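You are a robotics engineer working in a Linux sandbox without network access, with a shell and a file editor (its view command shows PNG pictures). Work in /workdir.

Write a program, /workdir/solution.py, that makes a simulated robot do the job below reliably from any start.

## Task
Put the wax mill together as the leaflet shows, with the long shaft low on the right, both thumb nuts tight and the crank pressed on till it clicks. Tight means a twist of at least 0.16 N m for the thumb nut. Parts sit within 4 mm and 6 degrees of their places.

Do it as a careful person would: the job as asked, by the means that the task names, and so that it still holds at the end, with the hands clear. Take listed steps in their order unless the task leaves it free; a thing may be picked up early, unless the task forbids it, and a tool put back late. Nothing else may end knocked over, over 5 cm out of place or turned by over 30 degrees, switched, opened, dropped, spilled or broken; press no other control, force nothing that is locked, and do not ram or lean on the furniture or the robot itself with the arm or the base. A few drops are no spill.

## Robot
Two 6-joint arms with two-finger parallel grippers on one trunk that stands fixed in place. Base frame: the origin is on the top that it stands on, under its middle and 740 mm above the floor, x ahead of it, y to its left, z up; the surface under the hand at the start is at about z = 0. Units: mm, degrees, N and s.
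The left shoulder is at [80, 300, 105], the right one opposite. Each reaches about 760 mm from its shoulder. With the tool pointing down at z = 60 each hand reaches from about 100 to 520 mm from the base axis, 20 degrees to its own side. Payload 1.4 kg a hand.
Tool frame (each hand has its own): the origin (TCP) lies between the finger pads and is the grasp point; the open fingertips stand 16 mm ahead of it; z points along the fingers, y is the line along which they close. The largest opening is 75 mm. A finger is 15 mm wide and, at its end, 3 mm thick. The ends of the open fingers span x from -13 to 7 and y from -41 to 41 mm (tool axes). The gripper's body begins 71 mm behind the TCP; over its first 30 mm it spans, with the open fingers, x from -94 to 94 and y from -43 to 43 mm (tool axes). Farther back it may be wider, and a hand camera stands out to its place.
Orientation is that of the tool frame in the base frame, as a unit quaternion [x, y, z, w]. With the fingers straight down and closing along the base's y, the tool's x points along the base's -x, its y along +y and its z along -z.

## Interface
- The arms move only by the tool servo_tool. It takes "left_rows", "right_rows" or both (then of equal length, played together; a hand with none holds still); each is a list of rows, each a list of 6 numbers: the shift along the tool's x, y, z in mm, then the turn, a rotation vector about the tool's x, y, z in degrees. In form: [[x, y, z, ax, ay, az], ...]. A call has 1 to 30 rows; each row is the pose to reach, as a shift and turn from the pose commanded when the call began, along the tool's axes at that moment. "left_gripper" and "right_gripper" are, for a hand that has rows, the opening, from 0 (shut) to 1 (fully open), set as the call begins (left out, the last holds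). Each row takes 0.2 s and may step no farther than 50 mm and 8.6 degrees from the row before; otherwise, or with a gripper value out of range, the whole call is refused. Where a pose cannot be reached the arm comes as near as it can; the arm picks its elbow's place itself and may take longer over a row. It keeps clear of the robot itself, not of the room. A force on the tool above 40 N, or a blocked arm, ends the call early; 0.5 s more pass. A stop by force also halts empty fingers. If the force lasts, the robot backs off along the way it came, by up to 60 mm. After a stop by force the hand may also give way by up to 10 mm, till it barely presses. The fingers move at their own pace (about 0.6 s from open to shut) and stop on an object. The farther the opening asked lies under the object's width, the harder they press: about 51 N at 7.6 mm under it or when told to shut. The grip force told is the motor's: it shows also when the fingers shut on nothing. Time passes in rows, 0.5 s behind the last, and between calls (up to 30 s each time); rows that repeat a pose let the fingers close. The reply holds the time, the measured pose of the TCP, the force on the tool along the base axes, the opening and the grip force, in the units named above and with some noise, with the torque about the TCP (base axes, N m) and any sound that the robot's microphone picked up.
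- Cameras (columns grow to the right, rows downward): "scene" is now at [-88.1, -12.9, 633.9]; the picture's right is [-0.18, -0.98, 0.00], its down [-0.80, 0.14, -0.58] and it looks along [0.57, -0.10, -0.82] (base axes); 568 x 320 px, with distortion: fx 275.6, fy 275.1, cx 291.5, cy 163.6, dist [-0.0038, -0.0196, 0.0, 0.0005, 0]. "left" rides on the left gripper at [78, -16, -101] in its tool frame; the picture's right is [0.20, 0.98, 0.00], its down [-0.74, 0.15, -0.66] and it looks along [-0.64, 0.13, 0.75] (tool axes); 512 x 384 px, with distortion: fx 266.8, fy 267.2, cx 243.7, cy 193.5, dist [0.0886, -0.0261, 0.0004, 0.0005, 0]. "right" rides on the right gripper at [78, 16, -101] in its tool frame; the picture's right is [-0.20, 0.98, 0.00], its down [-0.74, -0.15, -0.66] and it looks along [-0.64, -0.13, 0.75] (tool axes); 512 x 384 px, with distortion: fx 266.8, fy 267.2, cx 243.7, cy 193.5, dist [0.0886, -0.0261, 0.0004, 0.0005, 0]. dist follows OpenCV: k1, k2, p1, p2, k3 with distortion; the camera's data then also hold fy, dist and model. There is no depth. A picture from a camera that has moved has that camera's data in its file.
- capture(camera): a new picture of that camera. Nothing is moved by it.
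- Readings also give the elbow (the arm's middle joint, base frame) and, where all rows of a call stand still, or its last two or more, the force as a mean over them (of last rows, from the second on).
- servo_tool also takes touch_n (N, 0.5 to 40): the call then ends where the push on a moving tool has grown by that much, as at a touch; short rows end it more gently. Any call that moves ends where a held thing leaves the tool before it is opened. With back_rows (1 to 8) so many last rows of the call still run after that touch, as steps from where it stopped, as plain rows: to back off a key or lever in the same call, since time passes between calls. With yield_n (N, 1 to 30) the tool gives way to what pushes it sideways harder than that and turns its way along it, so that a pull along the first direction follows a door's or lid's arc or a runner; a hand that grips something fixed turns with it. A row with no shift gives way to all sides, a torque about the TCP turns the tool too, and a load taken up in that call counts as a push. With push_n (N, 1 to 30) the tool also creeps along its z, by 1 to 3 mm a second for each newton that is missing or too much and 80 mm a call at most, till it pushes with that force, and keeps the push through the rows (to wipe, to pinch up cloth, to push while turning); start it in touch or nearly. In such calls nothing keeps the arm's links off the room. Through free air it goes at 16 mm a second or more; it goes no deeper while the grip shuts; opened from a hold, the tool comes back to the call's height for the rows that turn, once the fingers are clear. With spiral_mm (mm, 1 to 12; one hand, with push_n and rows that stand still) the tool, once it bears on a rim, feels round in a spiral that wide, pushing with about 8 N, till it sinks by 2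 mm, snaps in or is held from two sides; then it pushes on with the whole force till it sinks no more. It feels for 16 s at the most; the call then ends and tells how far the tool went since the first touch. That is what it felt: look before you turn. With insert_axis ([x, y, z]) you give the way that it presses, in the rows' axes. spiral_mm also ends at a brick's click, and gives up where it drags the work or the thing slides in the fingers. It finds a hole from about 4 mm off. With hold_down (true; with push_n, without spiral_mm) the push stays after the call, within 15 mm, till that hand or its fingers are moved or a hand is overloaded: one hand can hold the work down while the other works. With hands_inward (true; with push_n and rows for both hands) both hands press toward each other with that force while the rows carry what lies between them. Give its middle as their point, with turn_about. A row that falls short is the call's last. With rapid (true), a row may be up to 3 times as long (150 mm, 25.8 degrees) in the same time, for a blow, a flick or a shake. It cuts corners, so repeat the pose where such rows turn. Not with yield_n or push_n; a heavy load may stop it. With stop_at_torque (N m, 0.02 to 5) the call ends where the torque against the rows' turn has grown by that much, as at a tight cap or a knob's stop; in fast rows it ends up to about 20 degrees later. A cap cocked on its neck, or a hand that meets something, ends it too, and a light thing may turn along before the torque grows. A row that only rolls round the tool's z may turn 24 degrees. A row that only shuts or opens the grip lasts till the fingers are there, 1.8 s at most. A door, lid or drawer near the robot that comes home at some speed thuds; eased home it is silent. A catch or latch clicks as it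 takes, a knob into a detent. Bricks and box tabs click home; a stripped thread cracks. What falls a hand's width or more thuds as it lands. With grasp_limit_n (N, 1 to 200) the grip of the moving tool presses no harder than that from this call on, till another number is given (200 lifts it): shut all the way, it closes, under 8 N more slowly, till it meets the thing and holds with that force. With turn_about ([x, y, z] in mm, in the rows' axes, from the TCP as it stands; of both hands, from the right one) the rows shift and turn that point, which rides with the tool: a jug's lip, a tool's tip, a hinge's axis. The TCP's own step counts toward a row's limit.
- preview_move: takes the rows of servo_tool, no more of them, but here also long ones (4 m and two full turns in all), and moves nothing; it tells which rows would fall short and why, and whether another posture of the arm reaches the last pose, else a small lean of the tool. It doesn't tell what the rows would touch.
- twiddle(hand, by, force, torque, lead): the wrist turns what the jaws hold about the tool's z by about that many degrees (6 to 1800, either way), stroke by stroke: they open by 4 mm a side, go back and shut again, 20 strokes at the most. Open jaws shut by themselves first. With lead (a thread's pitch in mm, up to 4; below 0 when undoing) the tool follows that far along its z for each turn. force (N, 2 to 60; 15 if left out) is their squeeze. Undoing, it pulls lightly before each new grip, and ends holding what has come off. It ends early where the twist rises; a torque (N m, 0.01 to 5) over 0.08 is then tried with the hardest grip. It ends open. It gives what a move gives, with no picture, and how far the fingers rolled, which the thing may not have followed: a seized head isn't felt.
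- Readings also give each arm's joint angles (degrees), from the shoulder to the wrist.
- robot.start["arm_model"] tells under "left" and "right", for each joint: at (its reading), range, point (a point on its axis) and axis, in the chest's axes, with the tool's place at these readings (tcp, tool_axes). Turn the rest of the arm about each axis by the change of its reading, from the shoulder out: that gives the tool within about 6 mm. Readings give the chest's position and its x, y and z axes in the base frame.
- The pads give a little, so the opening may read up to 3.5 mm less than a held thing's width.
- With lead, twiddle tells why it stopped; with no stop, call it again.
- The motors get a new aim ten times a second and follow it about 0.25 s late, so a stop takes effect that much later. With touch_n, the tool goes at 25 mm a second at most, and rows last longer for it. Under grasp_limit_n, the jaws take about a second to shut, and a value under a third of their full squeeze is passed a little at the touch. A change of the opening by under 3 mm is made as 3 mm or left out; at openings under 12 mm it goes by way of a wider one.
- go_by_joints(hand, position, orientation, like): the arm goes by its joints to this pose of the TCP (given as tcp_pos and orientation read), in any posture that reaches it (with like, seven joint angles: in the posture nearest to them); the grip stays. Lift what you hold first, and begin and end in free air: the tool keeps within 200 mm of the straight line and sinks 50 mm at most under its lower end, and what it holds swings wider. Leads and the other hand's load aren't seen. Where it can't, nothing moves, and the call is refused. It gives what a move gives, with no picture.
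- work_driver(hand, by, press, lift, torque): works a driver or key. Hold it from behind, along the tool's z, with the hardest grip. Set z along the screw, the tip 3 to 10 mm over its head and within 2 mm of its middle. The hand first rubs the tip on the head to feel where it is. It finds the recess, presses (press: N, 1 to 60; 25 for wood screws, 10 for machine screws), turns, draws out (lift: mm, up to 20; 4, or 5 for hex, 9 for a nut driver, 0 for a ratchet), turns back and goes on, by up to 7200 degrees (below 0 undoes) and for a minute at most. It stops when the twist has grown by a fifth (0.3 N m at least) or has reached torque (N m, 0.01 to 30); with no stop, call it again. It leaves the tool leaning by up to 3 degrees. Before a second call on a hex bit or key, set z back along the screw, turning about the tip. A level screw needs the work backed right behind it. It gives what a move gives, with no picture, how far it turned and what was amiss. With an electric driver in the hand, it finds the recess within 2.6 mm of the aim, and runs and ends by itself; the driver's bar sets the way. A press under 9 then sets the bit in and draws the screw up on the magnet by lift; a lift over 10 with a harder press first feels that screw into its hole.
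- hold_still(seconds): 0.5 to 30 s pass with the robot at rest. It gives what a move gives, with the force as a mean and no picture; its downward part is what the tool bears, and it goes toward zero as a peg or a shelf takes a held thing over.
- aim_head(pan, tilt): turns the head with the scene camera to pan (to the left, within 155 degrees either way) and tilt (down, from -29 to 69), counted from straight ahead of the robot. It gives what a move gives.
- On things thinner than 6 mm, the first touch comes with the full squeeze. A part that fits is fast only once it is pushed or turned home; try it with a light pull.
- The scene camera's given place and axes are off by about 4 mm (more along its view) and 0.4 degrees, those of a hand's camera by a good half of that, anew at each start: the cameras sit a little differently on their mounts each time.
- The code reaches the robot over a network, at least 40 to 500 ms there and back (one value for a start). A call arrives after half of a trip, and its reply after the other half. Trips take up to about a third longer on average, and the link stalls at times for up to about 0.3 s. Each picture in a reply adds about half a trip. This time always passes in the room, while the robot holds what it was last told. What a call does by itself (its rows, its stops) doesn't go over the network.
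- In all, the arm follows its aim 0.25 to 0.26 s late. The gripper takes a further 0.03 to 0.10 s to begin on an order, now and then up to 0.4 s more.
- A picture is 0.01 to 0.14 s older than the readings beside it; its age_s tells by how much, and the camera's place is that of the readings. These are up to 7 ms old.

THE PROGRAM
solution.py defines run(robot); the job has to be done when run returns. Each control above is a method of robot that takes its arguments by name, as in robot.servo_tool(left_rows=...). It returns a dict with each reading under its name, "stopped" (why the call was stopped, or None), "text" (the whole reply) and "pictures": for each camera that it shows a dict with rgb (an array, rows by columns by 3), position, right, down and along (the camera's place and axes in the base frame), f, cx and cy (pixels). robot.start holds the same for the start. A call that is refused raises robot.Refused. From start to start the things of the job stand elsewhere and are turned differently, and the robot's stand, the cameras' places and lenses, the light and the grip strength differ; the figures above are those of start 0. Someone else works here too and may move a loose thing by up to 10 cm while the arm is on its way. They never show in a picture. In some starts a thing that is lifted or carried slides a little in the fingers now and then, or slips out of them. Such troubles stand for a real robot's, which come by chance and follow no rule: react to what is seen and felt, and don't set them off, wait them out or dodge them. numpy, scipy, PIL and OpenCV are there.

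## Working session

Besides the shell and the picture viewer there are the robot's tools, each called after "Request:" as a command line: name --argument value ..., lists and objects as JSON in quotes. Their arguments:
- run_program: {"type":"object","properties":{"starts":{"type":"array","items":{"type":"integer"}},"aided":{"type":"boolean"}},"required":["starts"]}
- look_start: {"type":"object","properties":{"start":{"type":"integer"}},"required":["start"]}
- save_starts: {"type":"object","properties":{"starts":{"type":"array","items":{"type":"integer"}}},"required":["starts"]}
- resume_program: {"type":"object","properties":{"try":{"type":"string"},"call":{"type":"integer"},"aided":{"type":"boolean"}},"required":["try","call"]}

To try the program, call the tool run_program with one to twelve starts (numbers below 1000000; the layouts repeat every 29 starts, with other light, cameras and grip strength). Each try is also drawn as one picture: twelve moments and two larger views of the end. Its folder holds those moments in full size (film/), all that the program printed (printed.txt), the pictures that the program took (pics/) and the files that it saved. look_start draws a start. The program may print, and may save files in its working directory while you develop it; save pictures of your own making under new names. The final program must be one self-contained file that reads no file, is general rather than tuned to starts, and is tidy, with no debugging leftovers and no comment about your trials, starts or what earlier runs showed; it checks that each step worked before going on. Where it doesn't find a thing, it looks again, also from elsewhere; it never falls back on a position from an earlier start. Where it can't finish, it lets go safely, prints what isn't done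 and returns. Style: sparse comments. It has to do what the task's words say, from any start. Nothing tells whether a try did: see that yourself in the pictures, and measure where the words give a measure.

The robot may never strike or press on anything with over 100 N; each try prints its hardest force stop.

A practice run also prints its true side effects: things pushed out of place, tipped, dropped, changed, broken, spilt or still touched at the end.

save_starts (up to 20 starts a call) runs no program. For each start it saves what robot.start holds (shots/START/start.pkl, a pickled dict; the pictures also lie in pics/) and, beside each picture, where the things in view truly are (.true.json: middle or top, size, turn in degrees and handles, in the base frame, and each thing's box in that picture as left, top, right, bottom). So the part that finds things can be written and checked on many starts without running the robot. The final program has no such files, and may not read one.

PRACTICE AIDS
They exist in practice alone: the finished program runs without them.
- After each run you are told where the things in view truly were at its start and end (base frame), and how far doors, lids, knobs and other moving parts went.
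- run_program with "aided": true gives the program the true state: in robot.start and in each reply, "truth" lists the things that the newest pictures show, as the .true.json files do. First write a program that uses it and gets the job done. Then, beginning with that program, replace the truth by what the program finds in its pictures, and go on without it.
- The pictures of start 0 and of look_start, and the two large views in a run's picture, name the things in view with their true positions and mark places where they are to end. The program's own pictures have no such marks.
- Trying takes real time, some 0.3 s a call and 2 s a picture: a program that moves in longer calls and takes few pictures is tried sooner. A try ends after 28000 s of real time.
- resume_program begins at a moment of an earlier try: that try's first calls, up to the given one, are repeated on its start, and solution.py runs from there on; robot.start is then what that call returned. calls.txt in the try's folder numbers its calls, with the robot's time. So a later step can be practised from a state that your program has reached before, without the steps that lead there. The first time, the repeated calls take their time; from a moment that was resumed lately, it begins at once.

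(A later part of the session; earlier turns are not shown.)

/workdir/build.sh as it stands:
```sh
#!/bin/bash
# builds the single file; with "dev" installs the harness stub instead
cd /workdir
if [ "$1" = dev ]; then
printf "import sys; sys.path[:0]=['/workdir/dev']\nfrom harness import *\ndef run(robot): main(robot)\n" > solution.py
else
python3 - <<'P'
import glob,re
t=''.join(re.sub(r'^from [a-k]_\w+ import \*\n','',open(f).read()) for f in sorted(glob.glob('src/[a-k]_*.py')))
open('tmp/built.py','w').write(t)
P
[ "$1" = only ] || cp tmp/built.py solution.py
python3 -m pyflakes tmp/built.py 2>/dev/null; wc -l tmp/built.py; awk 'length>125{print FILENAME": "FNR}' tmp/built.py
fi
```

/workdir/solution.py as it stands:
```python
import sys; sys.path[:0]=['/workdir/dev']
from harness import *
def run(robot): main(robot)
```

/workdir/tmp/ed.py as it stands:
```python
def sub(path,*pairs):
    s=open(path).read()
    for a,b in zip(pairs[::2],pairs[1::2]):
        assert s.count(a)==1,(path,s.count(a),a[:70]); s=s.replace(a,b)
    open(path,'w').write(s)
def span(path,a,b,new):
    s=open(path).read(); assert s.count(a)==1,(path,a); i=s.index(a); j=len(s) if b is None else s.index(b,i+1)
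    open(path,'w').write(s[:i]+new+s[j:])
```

View /workdir/tmp/a.png

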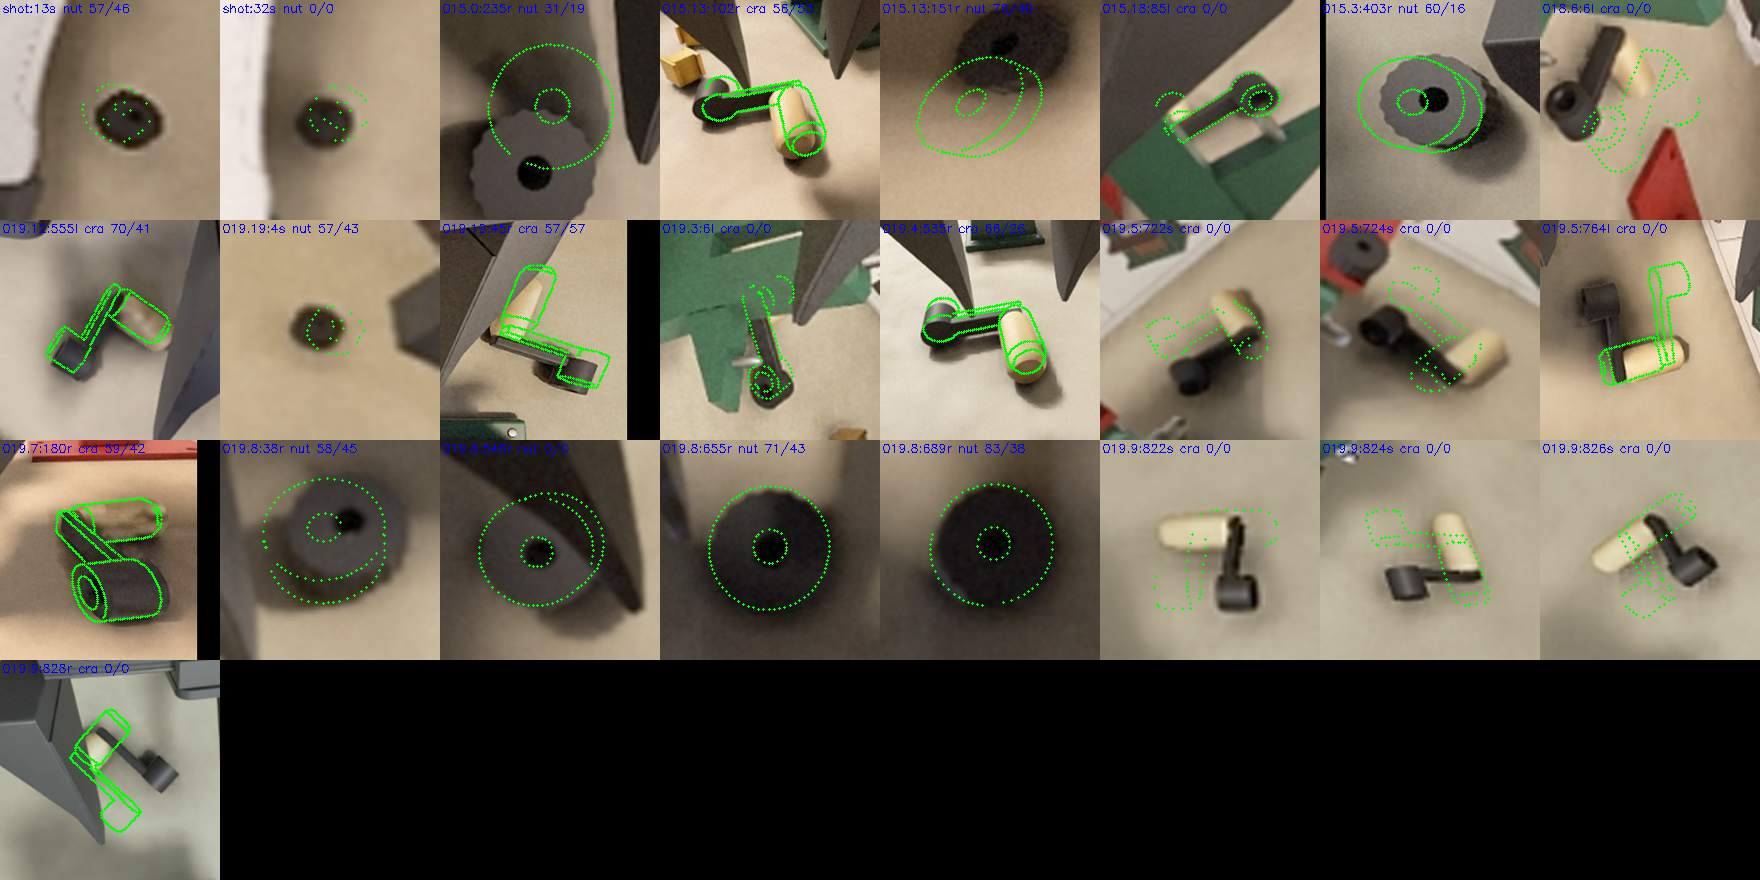

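```bash
cd /workdir && ls && wc -l src/* && cat build.sh && cat tmp/ed.py
```

```text
build.sh
dev
pics
py
runs
shots
solution.py
src
start0
tmp
      0 src/__pycache__
    101 src/a_geom.py
    105 src/b_shape.py
    145 src/c_parts.py
    203 src/d_vision.py
     53 src/e_arm.py
    229 src/f_world.py
    236 src/g_motion.py
    317 src/h_plan.py
    245 src/i_find.py
    201 src/j_hands.py
    344 src/k_job.py
   2179 totalwc: src/__pycache__: Is a directory
```

```bash
cd /workdir && cat src/a_geom.py src/b_*.py src/c_*.py
```

```text
"""Assembles the wax mill with two arms, guided by model edges fitted to the camera pictures."""
import contextlib
import dataclasses
import functools
import itertools

import cv2
import numpy as np
from scipy import ndimage
from scipy.spatial import ConvexHull
from scipy.spatial.transform import Rotation

HANDS = ("left", "right")
EX, EY, EZ = np.eye(3)
inv, norm = np.linalg.inv, np.linalg.norm


# ---------------------------------------------------------------- geometry

def skew(v):
    return np.array([[0, -v[2], v[1]], [v[2], 0, -v[0]], [-v[1], v[0], 0.0]])


def rot(v):
    """Rotation matrix of a rotation vector in degrees."""
    v = np.radians(v)
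    a = np.sqrt(v @ v)
    if a < 1e-12:
        return np.eye(3)
    k = skew(v / a)
    return np.eye(3) + np.sin(a) * k + (1 - np.cos(a)) * k @ k


def rotvec(R):
    return np.degrees(cv2.Rodrigues(np.ascontiguousarray(R[:3, :3]))[0].ravel())


def pose(p=(0, 0, 0), R=None):
    T = np.eye(4)
    T[:3, 3] = p
    if R is not None:
        T[:3, :3] = R
    return T


def flat(x, y, z=0.0, yaw=0.0):
    return pose((x, y, z), rot(EZ * yaw))


def twist(d):
    return pose(d[:3], rot(np.asarray(d[3:], float)))


def untwist(T):
    return np.r_[T[:3, 3], rotvec(T)]


def apply(T, X):
    return np.asarray(X, float) @ T[:3, :3].T + T[:3, 3]


def shifted(T, v):
    return pose(v) @ T


def turned(T, v, about):
    R = rot(np.asarray(v, float))
    return pose(about - R @ about, R) @ T


def adjoint(T):
    """Carries a small motion (mm, degrees) given in frame T over to T's parent."""
    R = T[:3, :3]
    return np.block([[R, skew(T[:3, 3]) @ R * np.pi / 180], [np.zeros((3, 3)), R]])


def spread(sigmas, T=np.eye(4)):
    A = adjoint(T)
    return A @ np.diag(np.square(sigmas, dtype=float)) @ A.T


def planar(T, shift, turn):
    """The doubt, in its own axes, of a pose that can only slide and turn on the table."""
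    return spread([shift, shift, 0.1, 0.1, 0.1, turn], pose(R=T[:3, :3].T))


def yaw_of(T):
    return np.degrees(np.arctan2(T[1, 0], T[0, 0]))


def wrap(a, period=360.0):
    return (a + period / 2) % period - period / 2


def tool_axes(yaw, pitch, roll=0.0):
    """Fingers down, leaning by pitch toward the heading yaw, the camera trailing."""
    return rot(EZ * yaw) @ rot(EX * roll) @ rot(-EY * pitch) @ np.diag([-1.0, 1, -1])


def between(A, B, t):
    return pose(A[:3, 3] + t * (B[:3, 3] - A[:3, 3]), rot(t * rotvec(B @ inv(A))) @ A[:3, :3])
from a_geom import *


# ---------------------------------------------------------------- shapes

def box(x, y, z):
    return np.array(list(itertools.product(x, y, z)), float)


def prism(outline, span, axis):
    """An outline in the two other axes, drawn out along one axis."""
    return np.array([np.insert(np.array(p, float), axis, s) for s in span for p in outline])


def lathe(profile, axis, at=(0, 0, 0), n=24):
    """Rings (radius, place on the axis) turned about an axis."""
    a = np.arange(n) * 2 * np.pi / n
    return np.vstack([prism(np.c_[r * np.cos(a), r * np.sin(a)], [s], axis) for r, s in profile]) + at


def mirrored(V, axis):
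    return V * (1 - 2 * np.eye(3)[axis])


def in_box(columns, low, high):
    """The indices of the points, given as columns, that lie between two corners."""
    return np.flatnonzero(((columns > low[:, None]) & (columns < high[:, None])).all(0))


class Shape:
    """A union of convex pieces (material, corners), with drawn rings (material, corners, normal)."""

    def __init__(self, pieces, rings=()):
        self.pieces = pieces
        planes, first, material, group, edges, corners = [], [], [], [], [], []
        for name, V in pieces:
            hull = ConvexHull(V)
            eq = hull.equations
            same = np.abs((eq[:, None] - eq[None]) * [30, 30, 30, 1]).max(2) < 0.02
            keep, face = np.unique(same.argmax(1), return_inverse=True)
            n0, v0 = len(planes), len(corners)
            smooth = np.arange(len(keep))
            for i, (tri, near) in enumerate(zip(hull.simplices, hull.neighbors)):
                for k, j in enumerate(near):
                    if face[i] < face[j]:
                        sharp = eq[i, :3] @ eq[j, :3] < 0.94
                        edges.append((*(np.delete(tri, k) + v0), face[i] + n0, face[j] + n0, sharp))
                        if not sharp:
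                            smooth[smooth == smooth[face[j]]] = smooth[face[i]]
            first.append(n0)
            planes += list(eq[keep])
            group += list(smooth + n0)
            material += [name] * len(keep)
            corners += list(V)
        self.solid = len(planes)
        for name, V, n in rings:
            v0, f = len(corners), len(planes)
            edges += [(v0 + k, v0 + (k + 1) % len(V), f, f, 2) for k in range(len(V))]
            planes.append(np.r_[n, -np.dot(n, V[0])])
            material.append(name)
            corners += list(V)
        self.planes, self.first, self.group = np.array(planes), np.array(first), np.array(group)
        self.material, self.edges, self.corners = np.array(material), np.array(edges, int), np.array(corners)
        self.low, self.high = self.corners.min(0), self.corners.max(0)
        self.spans = list(zip(first, first[1:] + [self.solid]))
        self.boxes = np.array([[V.min(0), V.max(0)] for _, V in pieces])

    def cast(self, origin, D):
        """Distance along each ray to the first face that it meets, and that face."""
        depth, face = np.full(len(D), np.inf), np.full(len(D), -1)
        D = np.where(np.abs(D) < 1e-9, 1e-9, D)
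        for (a, b), bounds in zip(self.spans, self.boxes):
            t = (bounds - origin)[:, None] / D
            rays = np.flatnonzero(t.min(0).max(1) <= t.max(0).min(1))
            if not len(rays):
                continue
            P = self.planes[a:b]
            slope = D[rays] @ P[:, :3].T
            t = -(P[:, :3] @ origin + P[:, 3]) / np.where(slope == 0, 1e-12, slope)
            entry = np.where(slope < 0, t, -np.inf)
            t0 = entry.max(1)
            hit = (t0 < np.where(slope >= 0, t, np.inf).min(1)) & (t0 > 0) & (t0 < depth[rays])
            depth[rays[hit]], face[rays[hit]] = t0[hit], a + entry[hit].argmax(1)
        return depth, face

    def distance(self, X, within=40.0):
        """A lower bound of each point's distance from the shape, negative inside it."""
        d, X = np.full(len(X), float(within)), np.ascontiguousarray(X.T)
        for (a, b), (low, high) in zip(self.spans, self.boxes):
            close = in_box(X, low - within, high + within)
            if len(close):
                P = self.planes[a:b]
                d[close] = np.minimum(d[close], (P[:, :3] @ X[:, close] + P[:, 3:]).max(0))
        return d

    def skin(self, step):
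        """Points spread over the surface."""
        X = []
        for _, V in self.pieces:
            for a, b, c in V[ConvexHull(V).simplices]:
                n = int(max(norm(b - a), norm(c - a), norm(c - b)) / step * 1.5) + 1
                X += [a + (b - a) * i / n + (c - a) * j / n for i in range(n + 1) for j in range(n + 1 - i)]
        X = np.array(X)
        X = X[np.argsort(-norm(X - X.mean(0), axis=1))]
        return X[np.unique(np.round(X / step), axis=0, return_index=True)[1]]
from b_shape import *


# ---------------------------------------------------------------- the parts, in the mill's axes (x away, y left)

CHEEK_Y, STUD_X, PIN_X = 71.0, 24.0, -67.0
BASE_TOP, SLOT_FOOT, BRACKET_TOP, CHEEK_TOP, STUD_TOP = 12.0, 82.0, 102.0, 165.0, 187.5
SHAFT_Z, BLOCK_Z, BRIDGE_Z, NUT_Z, SHOULDER_Y, HANDLE_X = 90.0, 142.0, 172.0, 180.0, -93.5, 57.7


def ring(radius, axis, at):
    return lathe([(radius, 0)], axis, at, 16)


def make_frame():
    prong = np.vstack([box((8.35, 40), (62, 80), (SLOT_FOOT, CHEEK_TOP - 4.5)), box((11.4, 37), (65, 77), [CHEEK_TOP])])
    side = [prism([(-52, BASE_TOP), (52, BASE_TOP), (40, SLOT_FOOT), (-40, SLOT_FOOT)], (62, 80), 1),
            prong, mirrored(prong, 0),
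            prism([(-40, BRACKET_TOP), (-88, BRACKET_TOP), (-88, 95), (-40, 70)], (64, 78), 1)]
    rib = prism([(29.6, BASE_TOP), (36, BASE_TOP), (36, 19.5), (34, 19.5)], (-40, 40), 1)
    base = np.vstack([box((-59.3, 59.3), (-99.3, 99.3), (1.2, 10.3)), box((-57.8, 57.8), (-97.8, 97.8), (0, 11.8))])
    pieces = [("green", V) for V in [base, rib, mirrored(rib, 0), *side, *(mirrored(V, 1) for V in side)]]
    for s in (1, -1):
        pieces += [("steel", lathe([(3.8, CHEEK_TOP), (3.8, STUD_TOP)], 2, (s * STUD_X, s * CHEEK_Y, 0))),
                   ("steel", lathe([(3, BRACKET_TOP), (3, 113), (1.2, 117)], 2, (PIN_X, s * CHEEK_Y, 0)))]
    return Shape(pieces)


def make_cradle():
    wall = [box((-70, 70), (63.6, 77.6), (3, 22))]
    wall += [box(x, (63.6, 77.6), (22, 36)) for x in ((-70, -54), (-36, 36), (54, 70))]
    return Shape([("wood", V) for V in [box((-69, 69), (-83.4, 83.4), (0, 3)), *wall, *(mirrored(V, 1) for V in wall)]])


def make_roller(long):
    pieces = [[(21.3, -56), (22, -55.3), (22, 55.3), (21.3, 56)], [(13, 56), (13, 59)], [(13, -56), (13, -59)],
              [(8, 59), (8, 81)], [(8, -59), (8, -81 - 12.5 * long)]]
    if long:
        pieces.append([(6, -93.5), (6, -106.5), (4.2, -109.5)])
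    return Shape([("steel", lathe(p, 1)) for p in pieces])


def make_trough():
    side, end = box((26, 28.8), (-57.7, 57.7), (0, 46)), box((-26, 26), (54.9, 57.7), (0, 46))
    floor = box((-26, 26), (-54.9, 54.9), (0, 4))
    return Shape([("copper", V) for V in (side, mirrored(side, 0), end, mirrored(end, 1), floor)])


def make_block():
    flange = box((-12.75, 12.75), (9.65, 13.3), (6.1, 29.7))
    core = np.vstack([box((-8.1, 8.1), (-9.65, 9.65), (2.8, 29.7)), box((-5.7, 5.7), (-9.65, 9.65), [0])])
    return Shape([("brass", V) for V in (flange, mirrored(flange, 1), core)])


def make_bridge():
    grip = np.vstack([box((-6.5, 6.5), (-29, 29), (7.8, 25.5)), box((-4.3, 4.3), (-26.8, 26.8), [27.7])])
    return Shape([("red", box((-34.8, 34.8), (-85.8, 85.8), (0, 7.8))), ("red", grip)],
                 [("red", ring(4.7, 2, (s * STUD_X, s * CHEEK_Y, 7.8)), EZ) for s in (1, -1)])


def make_board():
    return Shape([("brown", box((-23.85, 23.85), (-83.9, 83.9), (0, 11.7)))],
                 [("brown", ring(3.4, 2, (0, s * CHEEK_Y, 11.7)), EZ) for s in (1, -1)])


def make_nut():
    return Shape([("iron", lathe([(15, 5), (15, 17)], 2)), ("iron", lathe([(8.6, 0), (8.6, 5)], 2))],
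                 [("iron", ring(4.2, 2, (0, 0, 17)), EZ)])


def make_crank():
    """Its origin is the mouth of the socket; the arm lies along x."""
    grip = lathe([(9.7, -24.8), (13, -31), (13, -70), (10.1, -74.8)], 1, (HANDLE_X, 0, 0))
    return Shape([("iron", lathe([(13, -24), (13, 0)], 1)), ("iron", box((10, 65), (-24, -18), (-7.7, 7.7))),
                  ("wood", grip)], [("iron", ring(7.6, 1, (0, 0, 0)), EY)])


def make_fingers(opening):
    layers = [box((7, -3.5), (0, 2.2), [15]), box((7, -29), (1.4, 6.6), [-13]), box((7, -64), (3.2, 23), [-47.5]),
              box((7, -96), (3.6, 25), (-54, -69))]
    return [("finger", (np.vstack(pair) + EY * opening / 2) * [1, s, 1])
            for s in (1, -1) for pair in zip(layers, layers[1:])]


def plain(*pieces):
    return Shape([("robot", V) for V in pieces])


def make_hand(side):
    camera = box((-11, 11), (-11, 11), (-11, 11)) @ (rot(-EZ * side * 11.5) @ rot(-EY * 41)).T + (92.5, -side * 19, -118)
    stalk = np.r_[box([-20], (-side * 2, -side * 14), (-131, -120)), box([86], (-side * 13, -side * 23), (-129, -118))]
    return plain(PALM.corners, lathe([(31, -96), (31, -195)], 2, (-44, 0, 0), 8), stalk, camera)


SHAPES = dict(frame=make_frame(), cradle=make_cradle(), trough=make_trough(), long=make_roller(True),
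              short=make_roller(False), block=make_block(), bridge=make_bridge(), board=make_board(), nut=make_nut(),
              crank=make_crank(), leaflet=Shape([("paper", prism([(-96, 0), (42, 265), (96, 0)], (-210, 210), 1))]))
IN_CRADLE = dict(long=pose((-45, 0, 30)), short=pose((45, 0, 30)))
SHAPES["rack"] = Shape(SHAPES["cradle"].pieces + [(name, apply(T, V)) for kind, T in IN_CRADLE.items()
                                                  for name, V in SHAPES[kind].pieces])
FINGERS = [Shape(make_fingers(0)[:3]), Shape(make_fingers(0)[3:])]
OPEN_FINGERS = Shape([make_fingers(75)[k] for k in (0, 1, 3, 4)])
SHAPES["tips"] = OPEN_FINGERS
PALM = plain(box((-92, 7), (-41, 41), (-96, -68)))
HAND = {hand: make_hand(side) for hand, side in zip(HANDS, (1, -1))}
LINKS = [plain(box((-36, 36), (-36, 36), (-30, 200)), box((-45, 45), (-54, 54), (190, 305))),
         plain(prism([(-35, -30), (35, -30), (33, 280), (-33, 280), (-85, 0)], (-38, 38), 1)),
         plain(box((-48, 48), (-36, 36), (0, 105)))]
ARM_FOOT = plain(box((-38, 38), (-102, 102), (0, 5)), lathe([(39, 0), (39, 60), (48, 75), (48, 140)], 2, n=12))
# The room that the robot itself keeps free round an arm's foot.
FOOT_ZONE = plain(np.vstack([lathe([(26, 0), (26, 34), (22.5, 47), (13, 56.5), (1, 60)], 2, at, 12)
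                             for at in box((-17, 17), (-93, 93), [0])]), lathe([(60, 0), (60, 180)], 2, n=12))
HEAD_POLE = plain(lathe([(58, 0), (58, 30)], 2, n=10), np.r_[box((-40, 40), (-40, 40), [30]), box((-190, -115), (-30, 30), [520])])


def fingers(opening):
    return [(FINGERS[0], pose((0, opening / 2, 0))), (FINGERS[1], pose((0, -opening / 2, 0)))]


# The sides that a part may lie on, as its axis that then points up, the proper one first.
SIDES = dict(block=(EZ, EX, EY, -EZ), nut=(EZ, EX, -EZ), trough=(EZ, EY, EX, -EZ), crank=(EZ, -EZ))
ROUND = dict(long=EY, short=EY, nut=EZ)


def middle(kind):
    return (SHAPES[kind].low + SHAPES[kind].high) / 2


def lowest(kind, T):
    return apply(T, SHAPES[kind].corners)[:, 2].min()


def lying(kind, up=EZ):
    """The pose of a part that lies with one axis up and its middle over the origin."""
    T = pose(R=rot(90 * (np.cross(up, EZ) if up[2] == 0 else EX * (1 - up[2]))))
    return shifted(T, -np.r_[apply(T, middle(kind))[:2], lowest(kind, T)])


def on_table(kind, T):
    """The nearest pose in which a part rests on the table."""
    up, axis = T[2, :3], ROUND.get(kind, np.zeros(3))
    side = up * (1 - axis) if axis.any() and abs(up @ axis) < 0.7 else up * (np.abs(up) == np.abs(up).max())
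    for _ in range(3):
        T = turned(T, np.degrees(np.cross(T[:3, :3] @ side / norm(side), EZ)), T[:3, 3])
    return shifted(T, -EZ * lowest(kind, T))
```

```bash
cd /workdir && cat build.sh tmp/ed.py; cat src/d_vision.py src/e_arm.py
```

```text
#!/bin/bash
# builds the single file; with "dev" installs the harness stub instead
cd /workdir
if [ "$1" = dev ]; then
printf "import sys; sys.path[:0]=['/workdir/dev']\nfrom harness import *\ndef run(robot): main(robot)\n" > solution.py
else
python3 - <<'P'
import glob,re
t=''.join(re.sub(r'^from [a-k]_\w+ import \*\n','',open(f).read()) for f in sorted(glob.glob('src/[a-k]_*.py')))
open('tmp/built.py','w').write(t)
P
[ "$1" = only ] || cp tmp/built.py solution.py
python3 -m pyflakes tmp/built.py 2>/dev/null; wc -l tmp/built.py; awk 'length>125{print FILENAME": "FNR}' tmp/built.py
fi
def sub(path,*pairs):
    s=open(path).read()
    for a,b in zip(pairs[::2],pairs[1::2]):
        assert s.count(a)==1,(path,s.count(a),a[:70]); s=s.replace(a,b)
    open(path,'w').write(s)
def span(path,a,b,new):
    s=open(path).read(); assert s.count(a)==1,(path,a); i=s.index(a); j=len(s) if b is None else s.index(b,i+1)
    open(path,'w').write(s[:i]+new+s[j:])
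from c_parts import *


# ---------------------------------------------------------------- pictures

# Bounds of log(red / green), log(blue / green) and log brightness, each against the table top's.
COLOURS = dict(green=[(-3, -0.15), (-0.7, 0.45), (-3.5, 0.4)],
               copper=[(0.35, 3), (-3, -0.3), (-3.5, 0.4)],
               brass=[(0.08, 0.75), (-3, -0.38), (-3, 0.4)],
               red=[(0.55, 3), (-0.4, 0.6), (-3, 0.4)],
               brown=[(0.13, 0.6), (-0.45, 0.2), (-3, -0.6)],
               iron=[(-0.3, 0.19), (-0.25, 0.6), (-4, -0.75)],
               steel=[(-0.3, 0.08), (0.04, 0.6), (-1.2, 1)],
               wood=[(-0.02, 0.45), (-0.8, -0.09), (-1.6, 0.6)])
SOFTNESS = np.array([0.03, 0.04, 0.1], np.float32)
PALLOR = np.array([2.2, 2.2, 1], np.float32)
SURE_COLOURS = ("green", "copper", "brass", "red", "brown", "iron")


def likeness(tint, material):
    low, high = np.array(COLOURS[material], np.float32).T
    room = (np.minimum(tint - low, high - tint) / SOFTNESS).min(-1)
    return 0.5 + 0.5 * np.tanh(room / 2)


class View:
    """One picture with its lens; poses given to it are in the camera's frame."""

    def __init__(self, picture):
        self.rgb = np.asarray(picture["rgb"], np.float32)
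        self.size = np.array(self.rgb.shape[1::-1])
        self.f = np.array([picture["f"], picture.get("fy", picture["f"])])
        self.centre = np.array([picture["cx"], picture["cy"]])
        self.dist = np.array(picture.get("dist", np.zeros(5)), float)
        axes = np.c_[picture["right"], picture["down"], picture["along"]]
        self.pose = pose(picture["position"], Rotation.from_matrix(axes).as_matrix())
        self.tone = cv2.GaussianBlur(np.sqrt(self.rgb + 6) * 16, (0, 0), 0.6)
        mix = np.array([[1, -1, 0], [0, -1, 1], [1 / 3, 1 / 3, 1 / 3]], np.float32)
        self.tint = cv2.transform(np.log(cv2.GaussianBlur(self.rgb, (0, 0), 0.7) + 3), mix)

    def project(self, X):
        xy = X[..., :2] / np.maximum(X[..., 2:], 1.0)
        r = np.minimum((xy ** 2).sum(-1, keepdims=True), 2.2)
        k1, k2, p1, p2, k3 = self.dist
        cross = 2 * xy[..., :1] * xy[..., 1:]
        xy = xy * (1 + r * (k1 + r * (k2 + r * k3))) + cross * [p1, p2] + (r + 2 * xy ** 2) * [p2, p1]
        return xy * self.f + self.centre

    def rays(self, uv):
        K = np.array([[self.f[0], 0, self.centre[0]], [0, self.f[1], self.centre[1]], [0, 0, 1]])
        xy = cv2.undistortPoints(np.asarray(uv, float).reshape(-1, 1, 2), K, self.dist)[:, 0]
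        return np.c_[xy, np.ones(len(xy))]

    def inside(self, uv, margin=0):
        return ((uv >= margin) & (uv <= self.size - 1 - margin)).all(-1)

    def may_show(self, shape, T):
        X = apply(T, box(*zip(shape.low, shape.high)))
        slack = X[:, 2:] * (self.size / 2 + 40) / self.f
        return not ((X[:, :2] > slack).all(0) | (X[:, :2] < -slack).all(0)).any() and X[:, 2].max() > 0

    def mask(self, bodies, materials=()):
        """Zero where none of the bodies is; else one, or the number of the listed material."""
        M = np.zeros(self.rgb.shape[:2], np.uint8)
        for shape, T in bodies:
            X = apply(T, shape.corners)
            uv, first = np.int32(np.round(np.clip(self.project(X), -2000, 2000) * 8)), 0
            for name, V in shape.pieces:
                own = slice(first, first + len(V))
                first += len(V)
                if X[own, 2].min() > 5 and (name in materials or not materials):
                    value = materials.index(name) + 1 if materials else 1
                    cv2.fillConvexPoly(M, cv2.convexHull(uv[own]), value, shift=3)
        return M

    @staticmethod
    def cast(bodies, D):
        """Depth, surface number, material and plane of what each ray meets first."""
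        depth, surface = np.full(len(D), np.inf), np.full(len(D), -1)
        material, plane = np.full(len(D), "", "U8"), np.zeros((len(D), 4))
        for k, (shape, T) in enumerate(bodies):
            t, face = shape.cast(inv(T)[:3, 3], D @ T[:3, :3])
            hit = t < depth
            face = face[hit]
            depth[hit], surface[hit] = t[hit], shape.group[face] + 1000 * k
            material[hit], plane[hit] = shape.material[face], shape.planes[face] @ inv(T)
        return depth, surface, material, plane

    def outline(self, shape, T, others=(), step=4.0, skip=()):
        """Points on the shape's visible edges, with the materials on both sides of each."""
        i, j, f, g, sharp = shape.edges.T
        front = shape.planes @ inv(T)[:, 3] > 0
        C = apply(T, shape.corners)
        use = (front[f] != front[g]) | (front[f] & (sharp > 0))
        use = np.flatnonzero(use & (np.minimum(C[i, 2], C[j, 2]) > 10) & ~np.isin(shape.material[f], skip))
        length = np.minimum(norm(self.project(C[i[use]]) - self.project(C[j[use]]), axis=1), 600)
        count = np.diff(np.r_[0, np.floor(np.cumsum(length) / step)]).astype(int)
        edge = np.repeat(use, count)
        t = np.concatenate([(np.arange(n) + 0.5) / max(n, 1) for n in count] + [[]])[:, None]
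        X = C[i[edge]] * (1 - t) + C[j[edge]] * t
        uv = self.project(X)
        n = (self.project(X + 0.01 * (C[j[edge]] - C[i[edge]])) - uv)[:, ::-1] * [1, -1]
        n /= norm(n, axis=1, keepdims=True) + 1e-12
        ok = self.inside(uv, 4)
        edge, t, X, uv, n = edge[ok], t[ok], X[ok], uv[ok], n[ok]
        if not len(X):
            return None
        D = X / X[:, 2:]
        side = np.c_[n / self.f, np.zeros(len(n))]
        rays = np.vstack([D + s * side for s in (0, -0.4, 0.4, -2.2, 2.2)])
        depth, surface, material, plane = (a.reshape(5, len(X), *a.shape[1:])
                                           for a in self.cast([(shape, T), *others], rays))
        ring = sharp[edge] == 2
        own = (surface[1:3] >= 0) & (surface[1:3] < 1000)
        crease = (plane[1, :, :3] * plane[2, :, :3]).sum(1) < 0.95
        differ = crease | (np.abs(plane[1, :, 3] - plane[2, :, 3]) > 8) | (material[1] != material[2])
        ok = (depth[0] > X[:, 2] - 0.7) & own.any(0) & (differ | ring)
        ok &= (depth[1:3].min(0) > X[:, 2] - 6) & (np.abs(depth[1:3] - X[:, 2]).min(0) < 8)
        ok &= (material[1] == material[3]) & (material[2] == material[4])
        lone = (surface[1] == surface[3]) & (surface[2] == surface[4])
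        ok &= lone | (material[1] != material[2])
        if ok.sum() < 6:
            return None
        return dict(X=apply(inv(T), X[ok]), uv=uv[ok], n=n[ok], sides=material[1:3, ok], edge=edge[ok], t=t[ok],
                    weight=np.where(lone[ok], 1.0, 0.4))

    def sample(self, image, uv):
        uv = uv.astype(np.float32)
        return cv2.remap(image, uv[..., 0], uv[..., 1], cv2.INTER_LINEAR, borderMode=cv2.BORDER_REPLICATE)

    def peaks(self, e, reach, count=6):
        """The places across each edge point that look most like that edge, and how much they do."""
        s = np.arange(-2 * reach - 5, 2 * reach + 6) / 2
        line = e["uv"][:, None] + s[:, None] * e["n"][:, None]
        along = e["n"][:, None, ::-1] * [1, -1]
        tone = sum(self.sample(self.tone, line + k * along) for k in (-1.2, 0, 1.2)) / 3
        step = tone[:, 5:-3] - tone[:, 3:-5]
        grey = step.mean(2, keepdims=True)
        S = np.sqrt(grey[..., 0] ** 2 + 2 * ((step - grey) ** 2).sum(2))
        worth = S ** 2 / (S ** 2 + 20)
        tint = self.sample(self.tint, line)
        for material in SURE_COLOURS:
            rows = np.flatnonzero((e["sides"] == material).any(0))
            if len(rows):
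                p = likeness(tint[rows], material)
                pale = np.maximum(p, likeness(tint[rows] * PALLOR, material))
                a, b = (e["sides"][k, rows, None] == material for k in (0, 1))
                fits = np.where(a, pale[:, :-8], 1 - 0.75 * p[:, :-8]) * np.where(b, pale[:, 8:], 1 - 0.75 * p[:, 8:])
                fits = np.where(a & b, np.maximum(fits, 0.6 * np.maximum(p[:, :-8], p[:, 8:])), fits)
                worth[rows] *= 0.1 + 0.9 * fits
        a, b, c = S[:, :-2], S[:, 1:-1], S[:, 2:]
        worth = np.where((b >= a) & (b > c) & self.inside(line[:, 5:-5], 1), worth[:, 1:-1], 0)
        place = s[5:-5] + np.clip(0.25 * (a - c) / np.minimum(a - 2 * b + c, -1e-6), -0.25, 0.25)
        best = np.argsort(-worth * (1 + 0.002 * b), 1)[:, :count]
        return np.take_along_axis(place, best, 1), np.take_along_axis(worth, best, 1)

    def slopes(self, e, T):
        """Pixels that each edge point moves across its edge for a small motion of the shape."""
        X = apply(T, e["X"])
        g = np.stack([((self.project(X + 0.01 * a) - self.project(X)) * e["n"]).sum(1) for a in T[:3, :3].T], 1) * 100
        return np.c_[g, np.cross(e["X"], g) * np.pi / 180]

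    def fit(self, shape, T, cov, others=()):
        """Moves a shape, whose pose is known within cov, onto its edges.

        Returns the motion, its covariance, the share of the edges that was met and their length in pixels."""
        firm, d, doubt = inv(cov), np.zeros(6), cov
        extent = np.ptp(np.clip(self.project(apply(T, shape.corners)), 0, self.size), axis=0).sum()
        step = float(np.clip(extent / 70, 1.5, 6))
        for turn in range(4):
            now = T @ twist(d)
            e = self.outline(shape, now, others, step)
            if e is None:
                return np.zeros(6), cov, 0.0, 0.0
            J = self.slopes(e, now)
            sigma = np.sqrt(((J @ doubt) * J).sum(1)).max()
            reach = int(np.clip(2.6 * sigma + 3, 4, 60))
            place, worth = self.peaks(e, reach, min(reach // 2 + 2, 9))
            weight = e["weight"] * min(step / 4, 40 / e["weight"].sum())
            moves = np.zeros((1, 6))
            if sigma > 1.5:
                moves = np.random.default_rng(turn).multivariate_normal(np.zeros(6), doubt * 1.3, 3000)
                moves[:300] *= 0.3
                s = np.arange(-reach, reach + 1)
                blur = np.clip(sigma / 5, 1.2, 3.5)
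                table = (worth[..., None] * np.exp(-0.5 * ((s - place[..., None]) / blur) ** 2)).max(1)
                index = np.clip(np.rint(moves @ J.T).astype(int) + reach, 0, 2 * reach)
                score = table[np.arange(len(J)), index] @ weight - 0.2 * (((d + moves) @ firm) * (d + moves)).sum(1)
                moves = moves[np.argsort(-score)[:24]]
            for width in np.geomspace(np.clip(sigma / 3, 1.2, 4), 0.7, 9):
                miss = place - (moves @ J.T)[..., None]
                near = worth * np.exp(-0.5 * (miss / width) ** 2)
                share = near / (near.sum(2, keepdims=True) + 0.2) * (weight / width ** 2)[:, None]
                H = (J.T * share.sum(2)[:, None]) @ J + firm
                pull = (share * miss).sum(2) @ J - (d + moves) @ firm
                moves = moves + np.linalg.solve(H, pull[..., None])[..., 0]
            met = (worth * np.exp(-0.5 * (place - (moves @ J.T)[..., None]) ** 2 / 1.2)).max(2)
            best = np.argmax(met @ weight - 0.2 * (((d + moves) @ firm) * (d + moves)).sum(1))
            d = untwist(twist(d) @ twist(moves[best]))
            doubt = 2 * inv(H[best]) + 0.01 * cov
            if turn and np.abs(J @ moves[best]).max() < 1:
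                break
        return d, inv(H[best]), met[best] @ weight / weight.sum(), len(J) * step
from d_vision import *


# ---------------------------------------------------------------- arm geometry

UPPER_ARM, FOREARM, ELBOW_BEND, WRIST_LINK = 264.0, 252.3, 13.76, 74.1
SHOULDER = np.array([20.0, 105.0])
TCP_OFFSET = np.array([44.2, 0, 166.2])
JOINT_LOW, JOINT_HIGH = np.array([[-146, -88, 2, -88, -88, -118], [146, 118, 175, 88, 88, 118]])


def spins(axis, angles):
    """Poses turned about one of the axes by each of the angles."""
    a = np.radians(angles)
    i, j = (axis + 1) % 3, (axis + 2) % 3
    T = np.tile(np.eye(4), np.shape(a) + (1, 1))
    T[..., i, i] = T[..., j, j] = np.cos(a)
    T[..., j, i], T[..., i, j] = np.sin(a), -np.sin(a)
    return T


def forward(base, q):
    """The poses of upper arm, forearm, wrist and tool."""
    tilt = np.cumsum(q[..., 1:4], -1) - [0, ELBOW_BEND, 0]
    links = spins(2, q[..., :1]) @ spins(1, tilt)
    tool = links[..., 2, :, :] @ spins(0, q[..., 4]) @ spins(2, q[..., 5])
    pan = np.radians(q[..., 0])
    at = np.stack([base[0] + SHOULDER[0] * np.cos(pan), base[1] + SHOULDER[0] * np.sin(pan), SHOULDER[1] + 0 * pan], -1)
    for k, length in enumerate((UPPER_ARM, FOREARM, WRIST_LINK)):
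        links[..., k, :3, 3] = at
        at = at + length * links[..., k, :3, 2]
    tool[..., :3, 3] = at + tool[..., :3, :3] @ TCP_OFFSET
    return tool, links


def backward(base, T):
    """Joint angles of tool poses, and the room in degrees that is left to the nearest limit."""
    x, y, z = np.moveaxis(T[..., :3, 3] - T[..., :3, :3] @ TCP_OFFSET - [*base, 0], -1, 0)
    pan = np.arctan2(y, x)
    c, s = np.cos(pan)[..., None], np.sin(pan)[..., None]
    out, across = c * T[..., 0, :3] + s * T[..., 1, :3], c * T[..., 1, :3] - s * T[..., 0, :3]
    tilt = np.arctan2(out[..., 2], T[..., 2, 2]) % (2 * np.pi)
    radius = np.hypot(x, y)
    r, z = radius - WRIST_LINK * np.sin(tilt) - SHOULDER[0], z - WRIST_LINK * np.cos(tilt) - SHOULDER[1]
    cosine = (r * r + z * z - UPPER_ARM ** 2 - FOREARM ** 2) / (2 * UPPER_ARM * FOREARM)
    bend = np.arccos(np.clip(cosine, -1, 1))
    lift = np.arctan2(r, z) - np.arctan2(FOREARM * np.sin(bend), UPPER_ARM + FOREARM * np.cos(bend))
    q = np.degrees(np.stack([pan, lift, bend, tilt - lift - bend, -np.arcsin(np.clip(across[..., 2], -1, 1)),
                             np.arctan2(across[..., 0], across[..., 1])], -1))
    q += np.array([0, 0, ELBOW_BEND, -ELBOW_BEND, 0, 0])
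    room = np.minimum(q - JOINT_LOW, JOINT_HIGH - q).min(-1)
    unusual = np.minimum(np.minimum(np.degrees(bend) - 20, (radius - 60) / 3), 76 - np.abs(q[..., 4]))
    return q, np.minimum(room, unusual)
```

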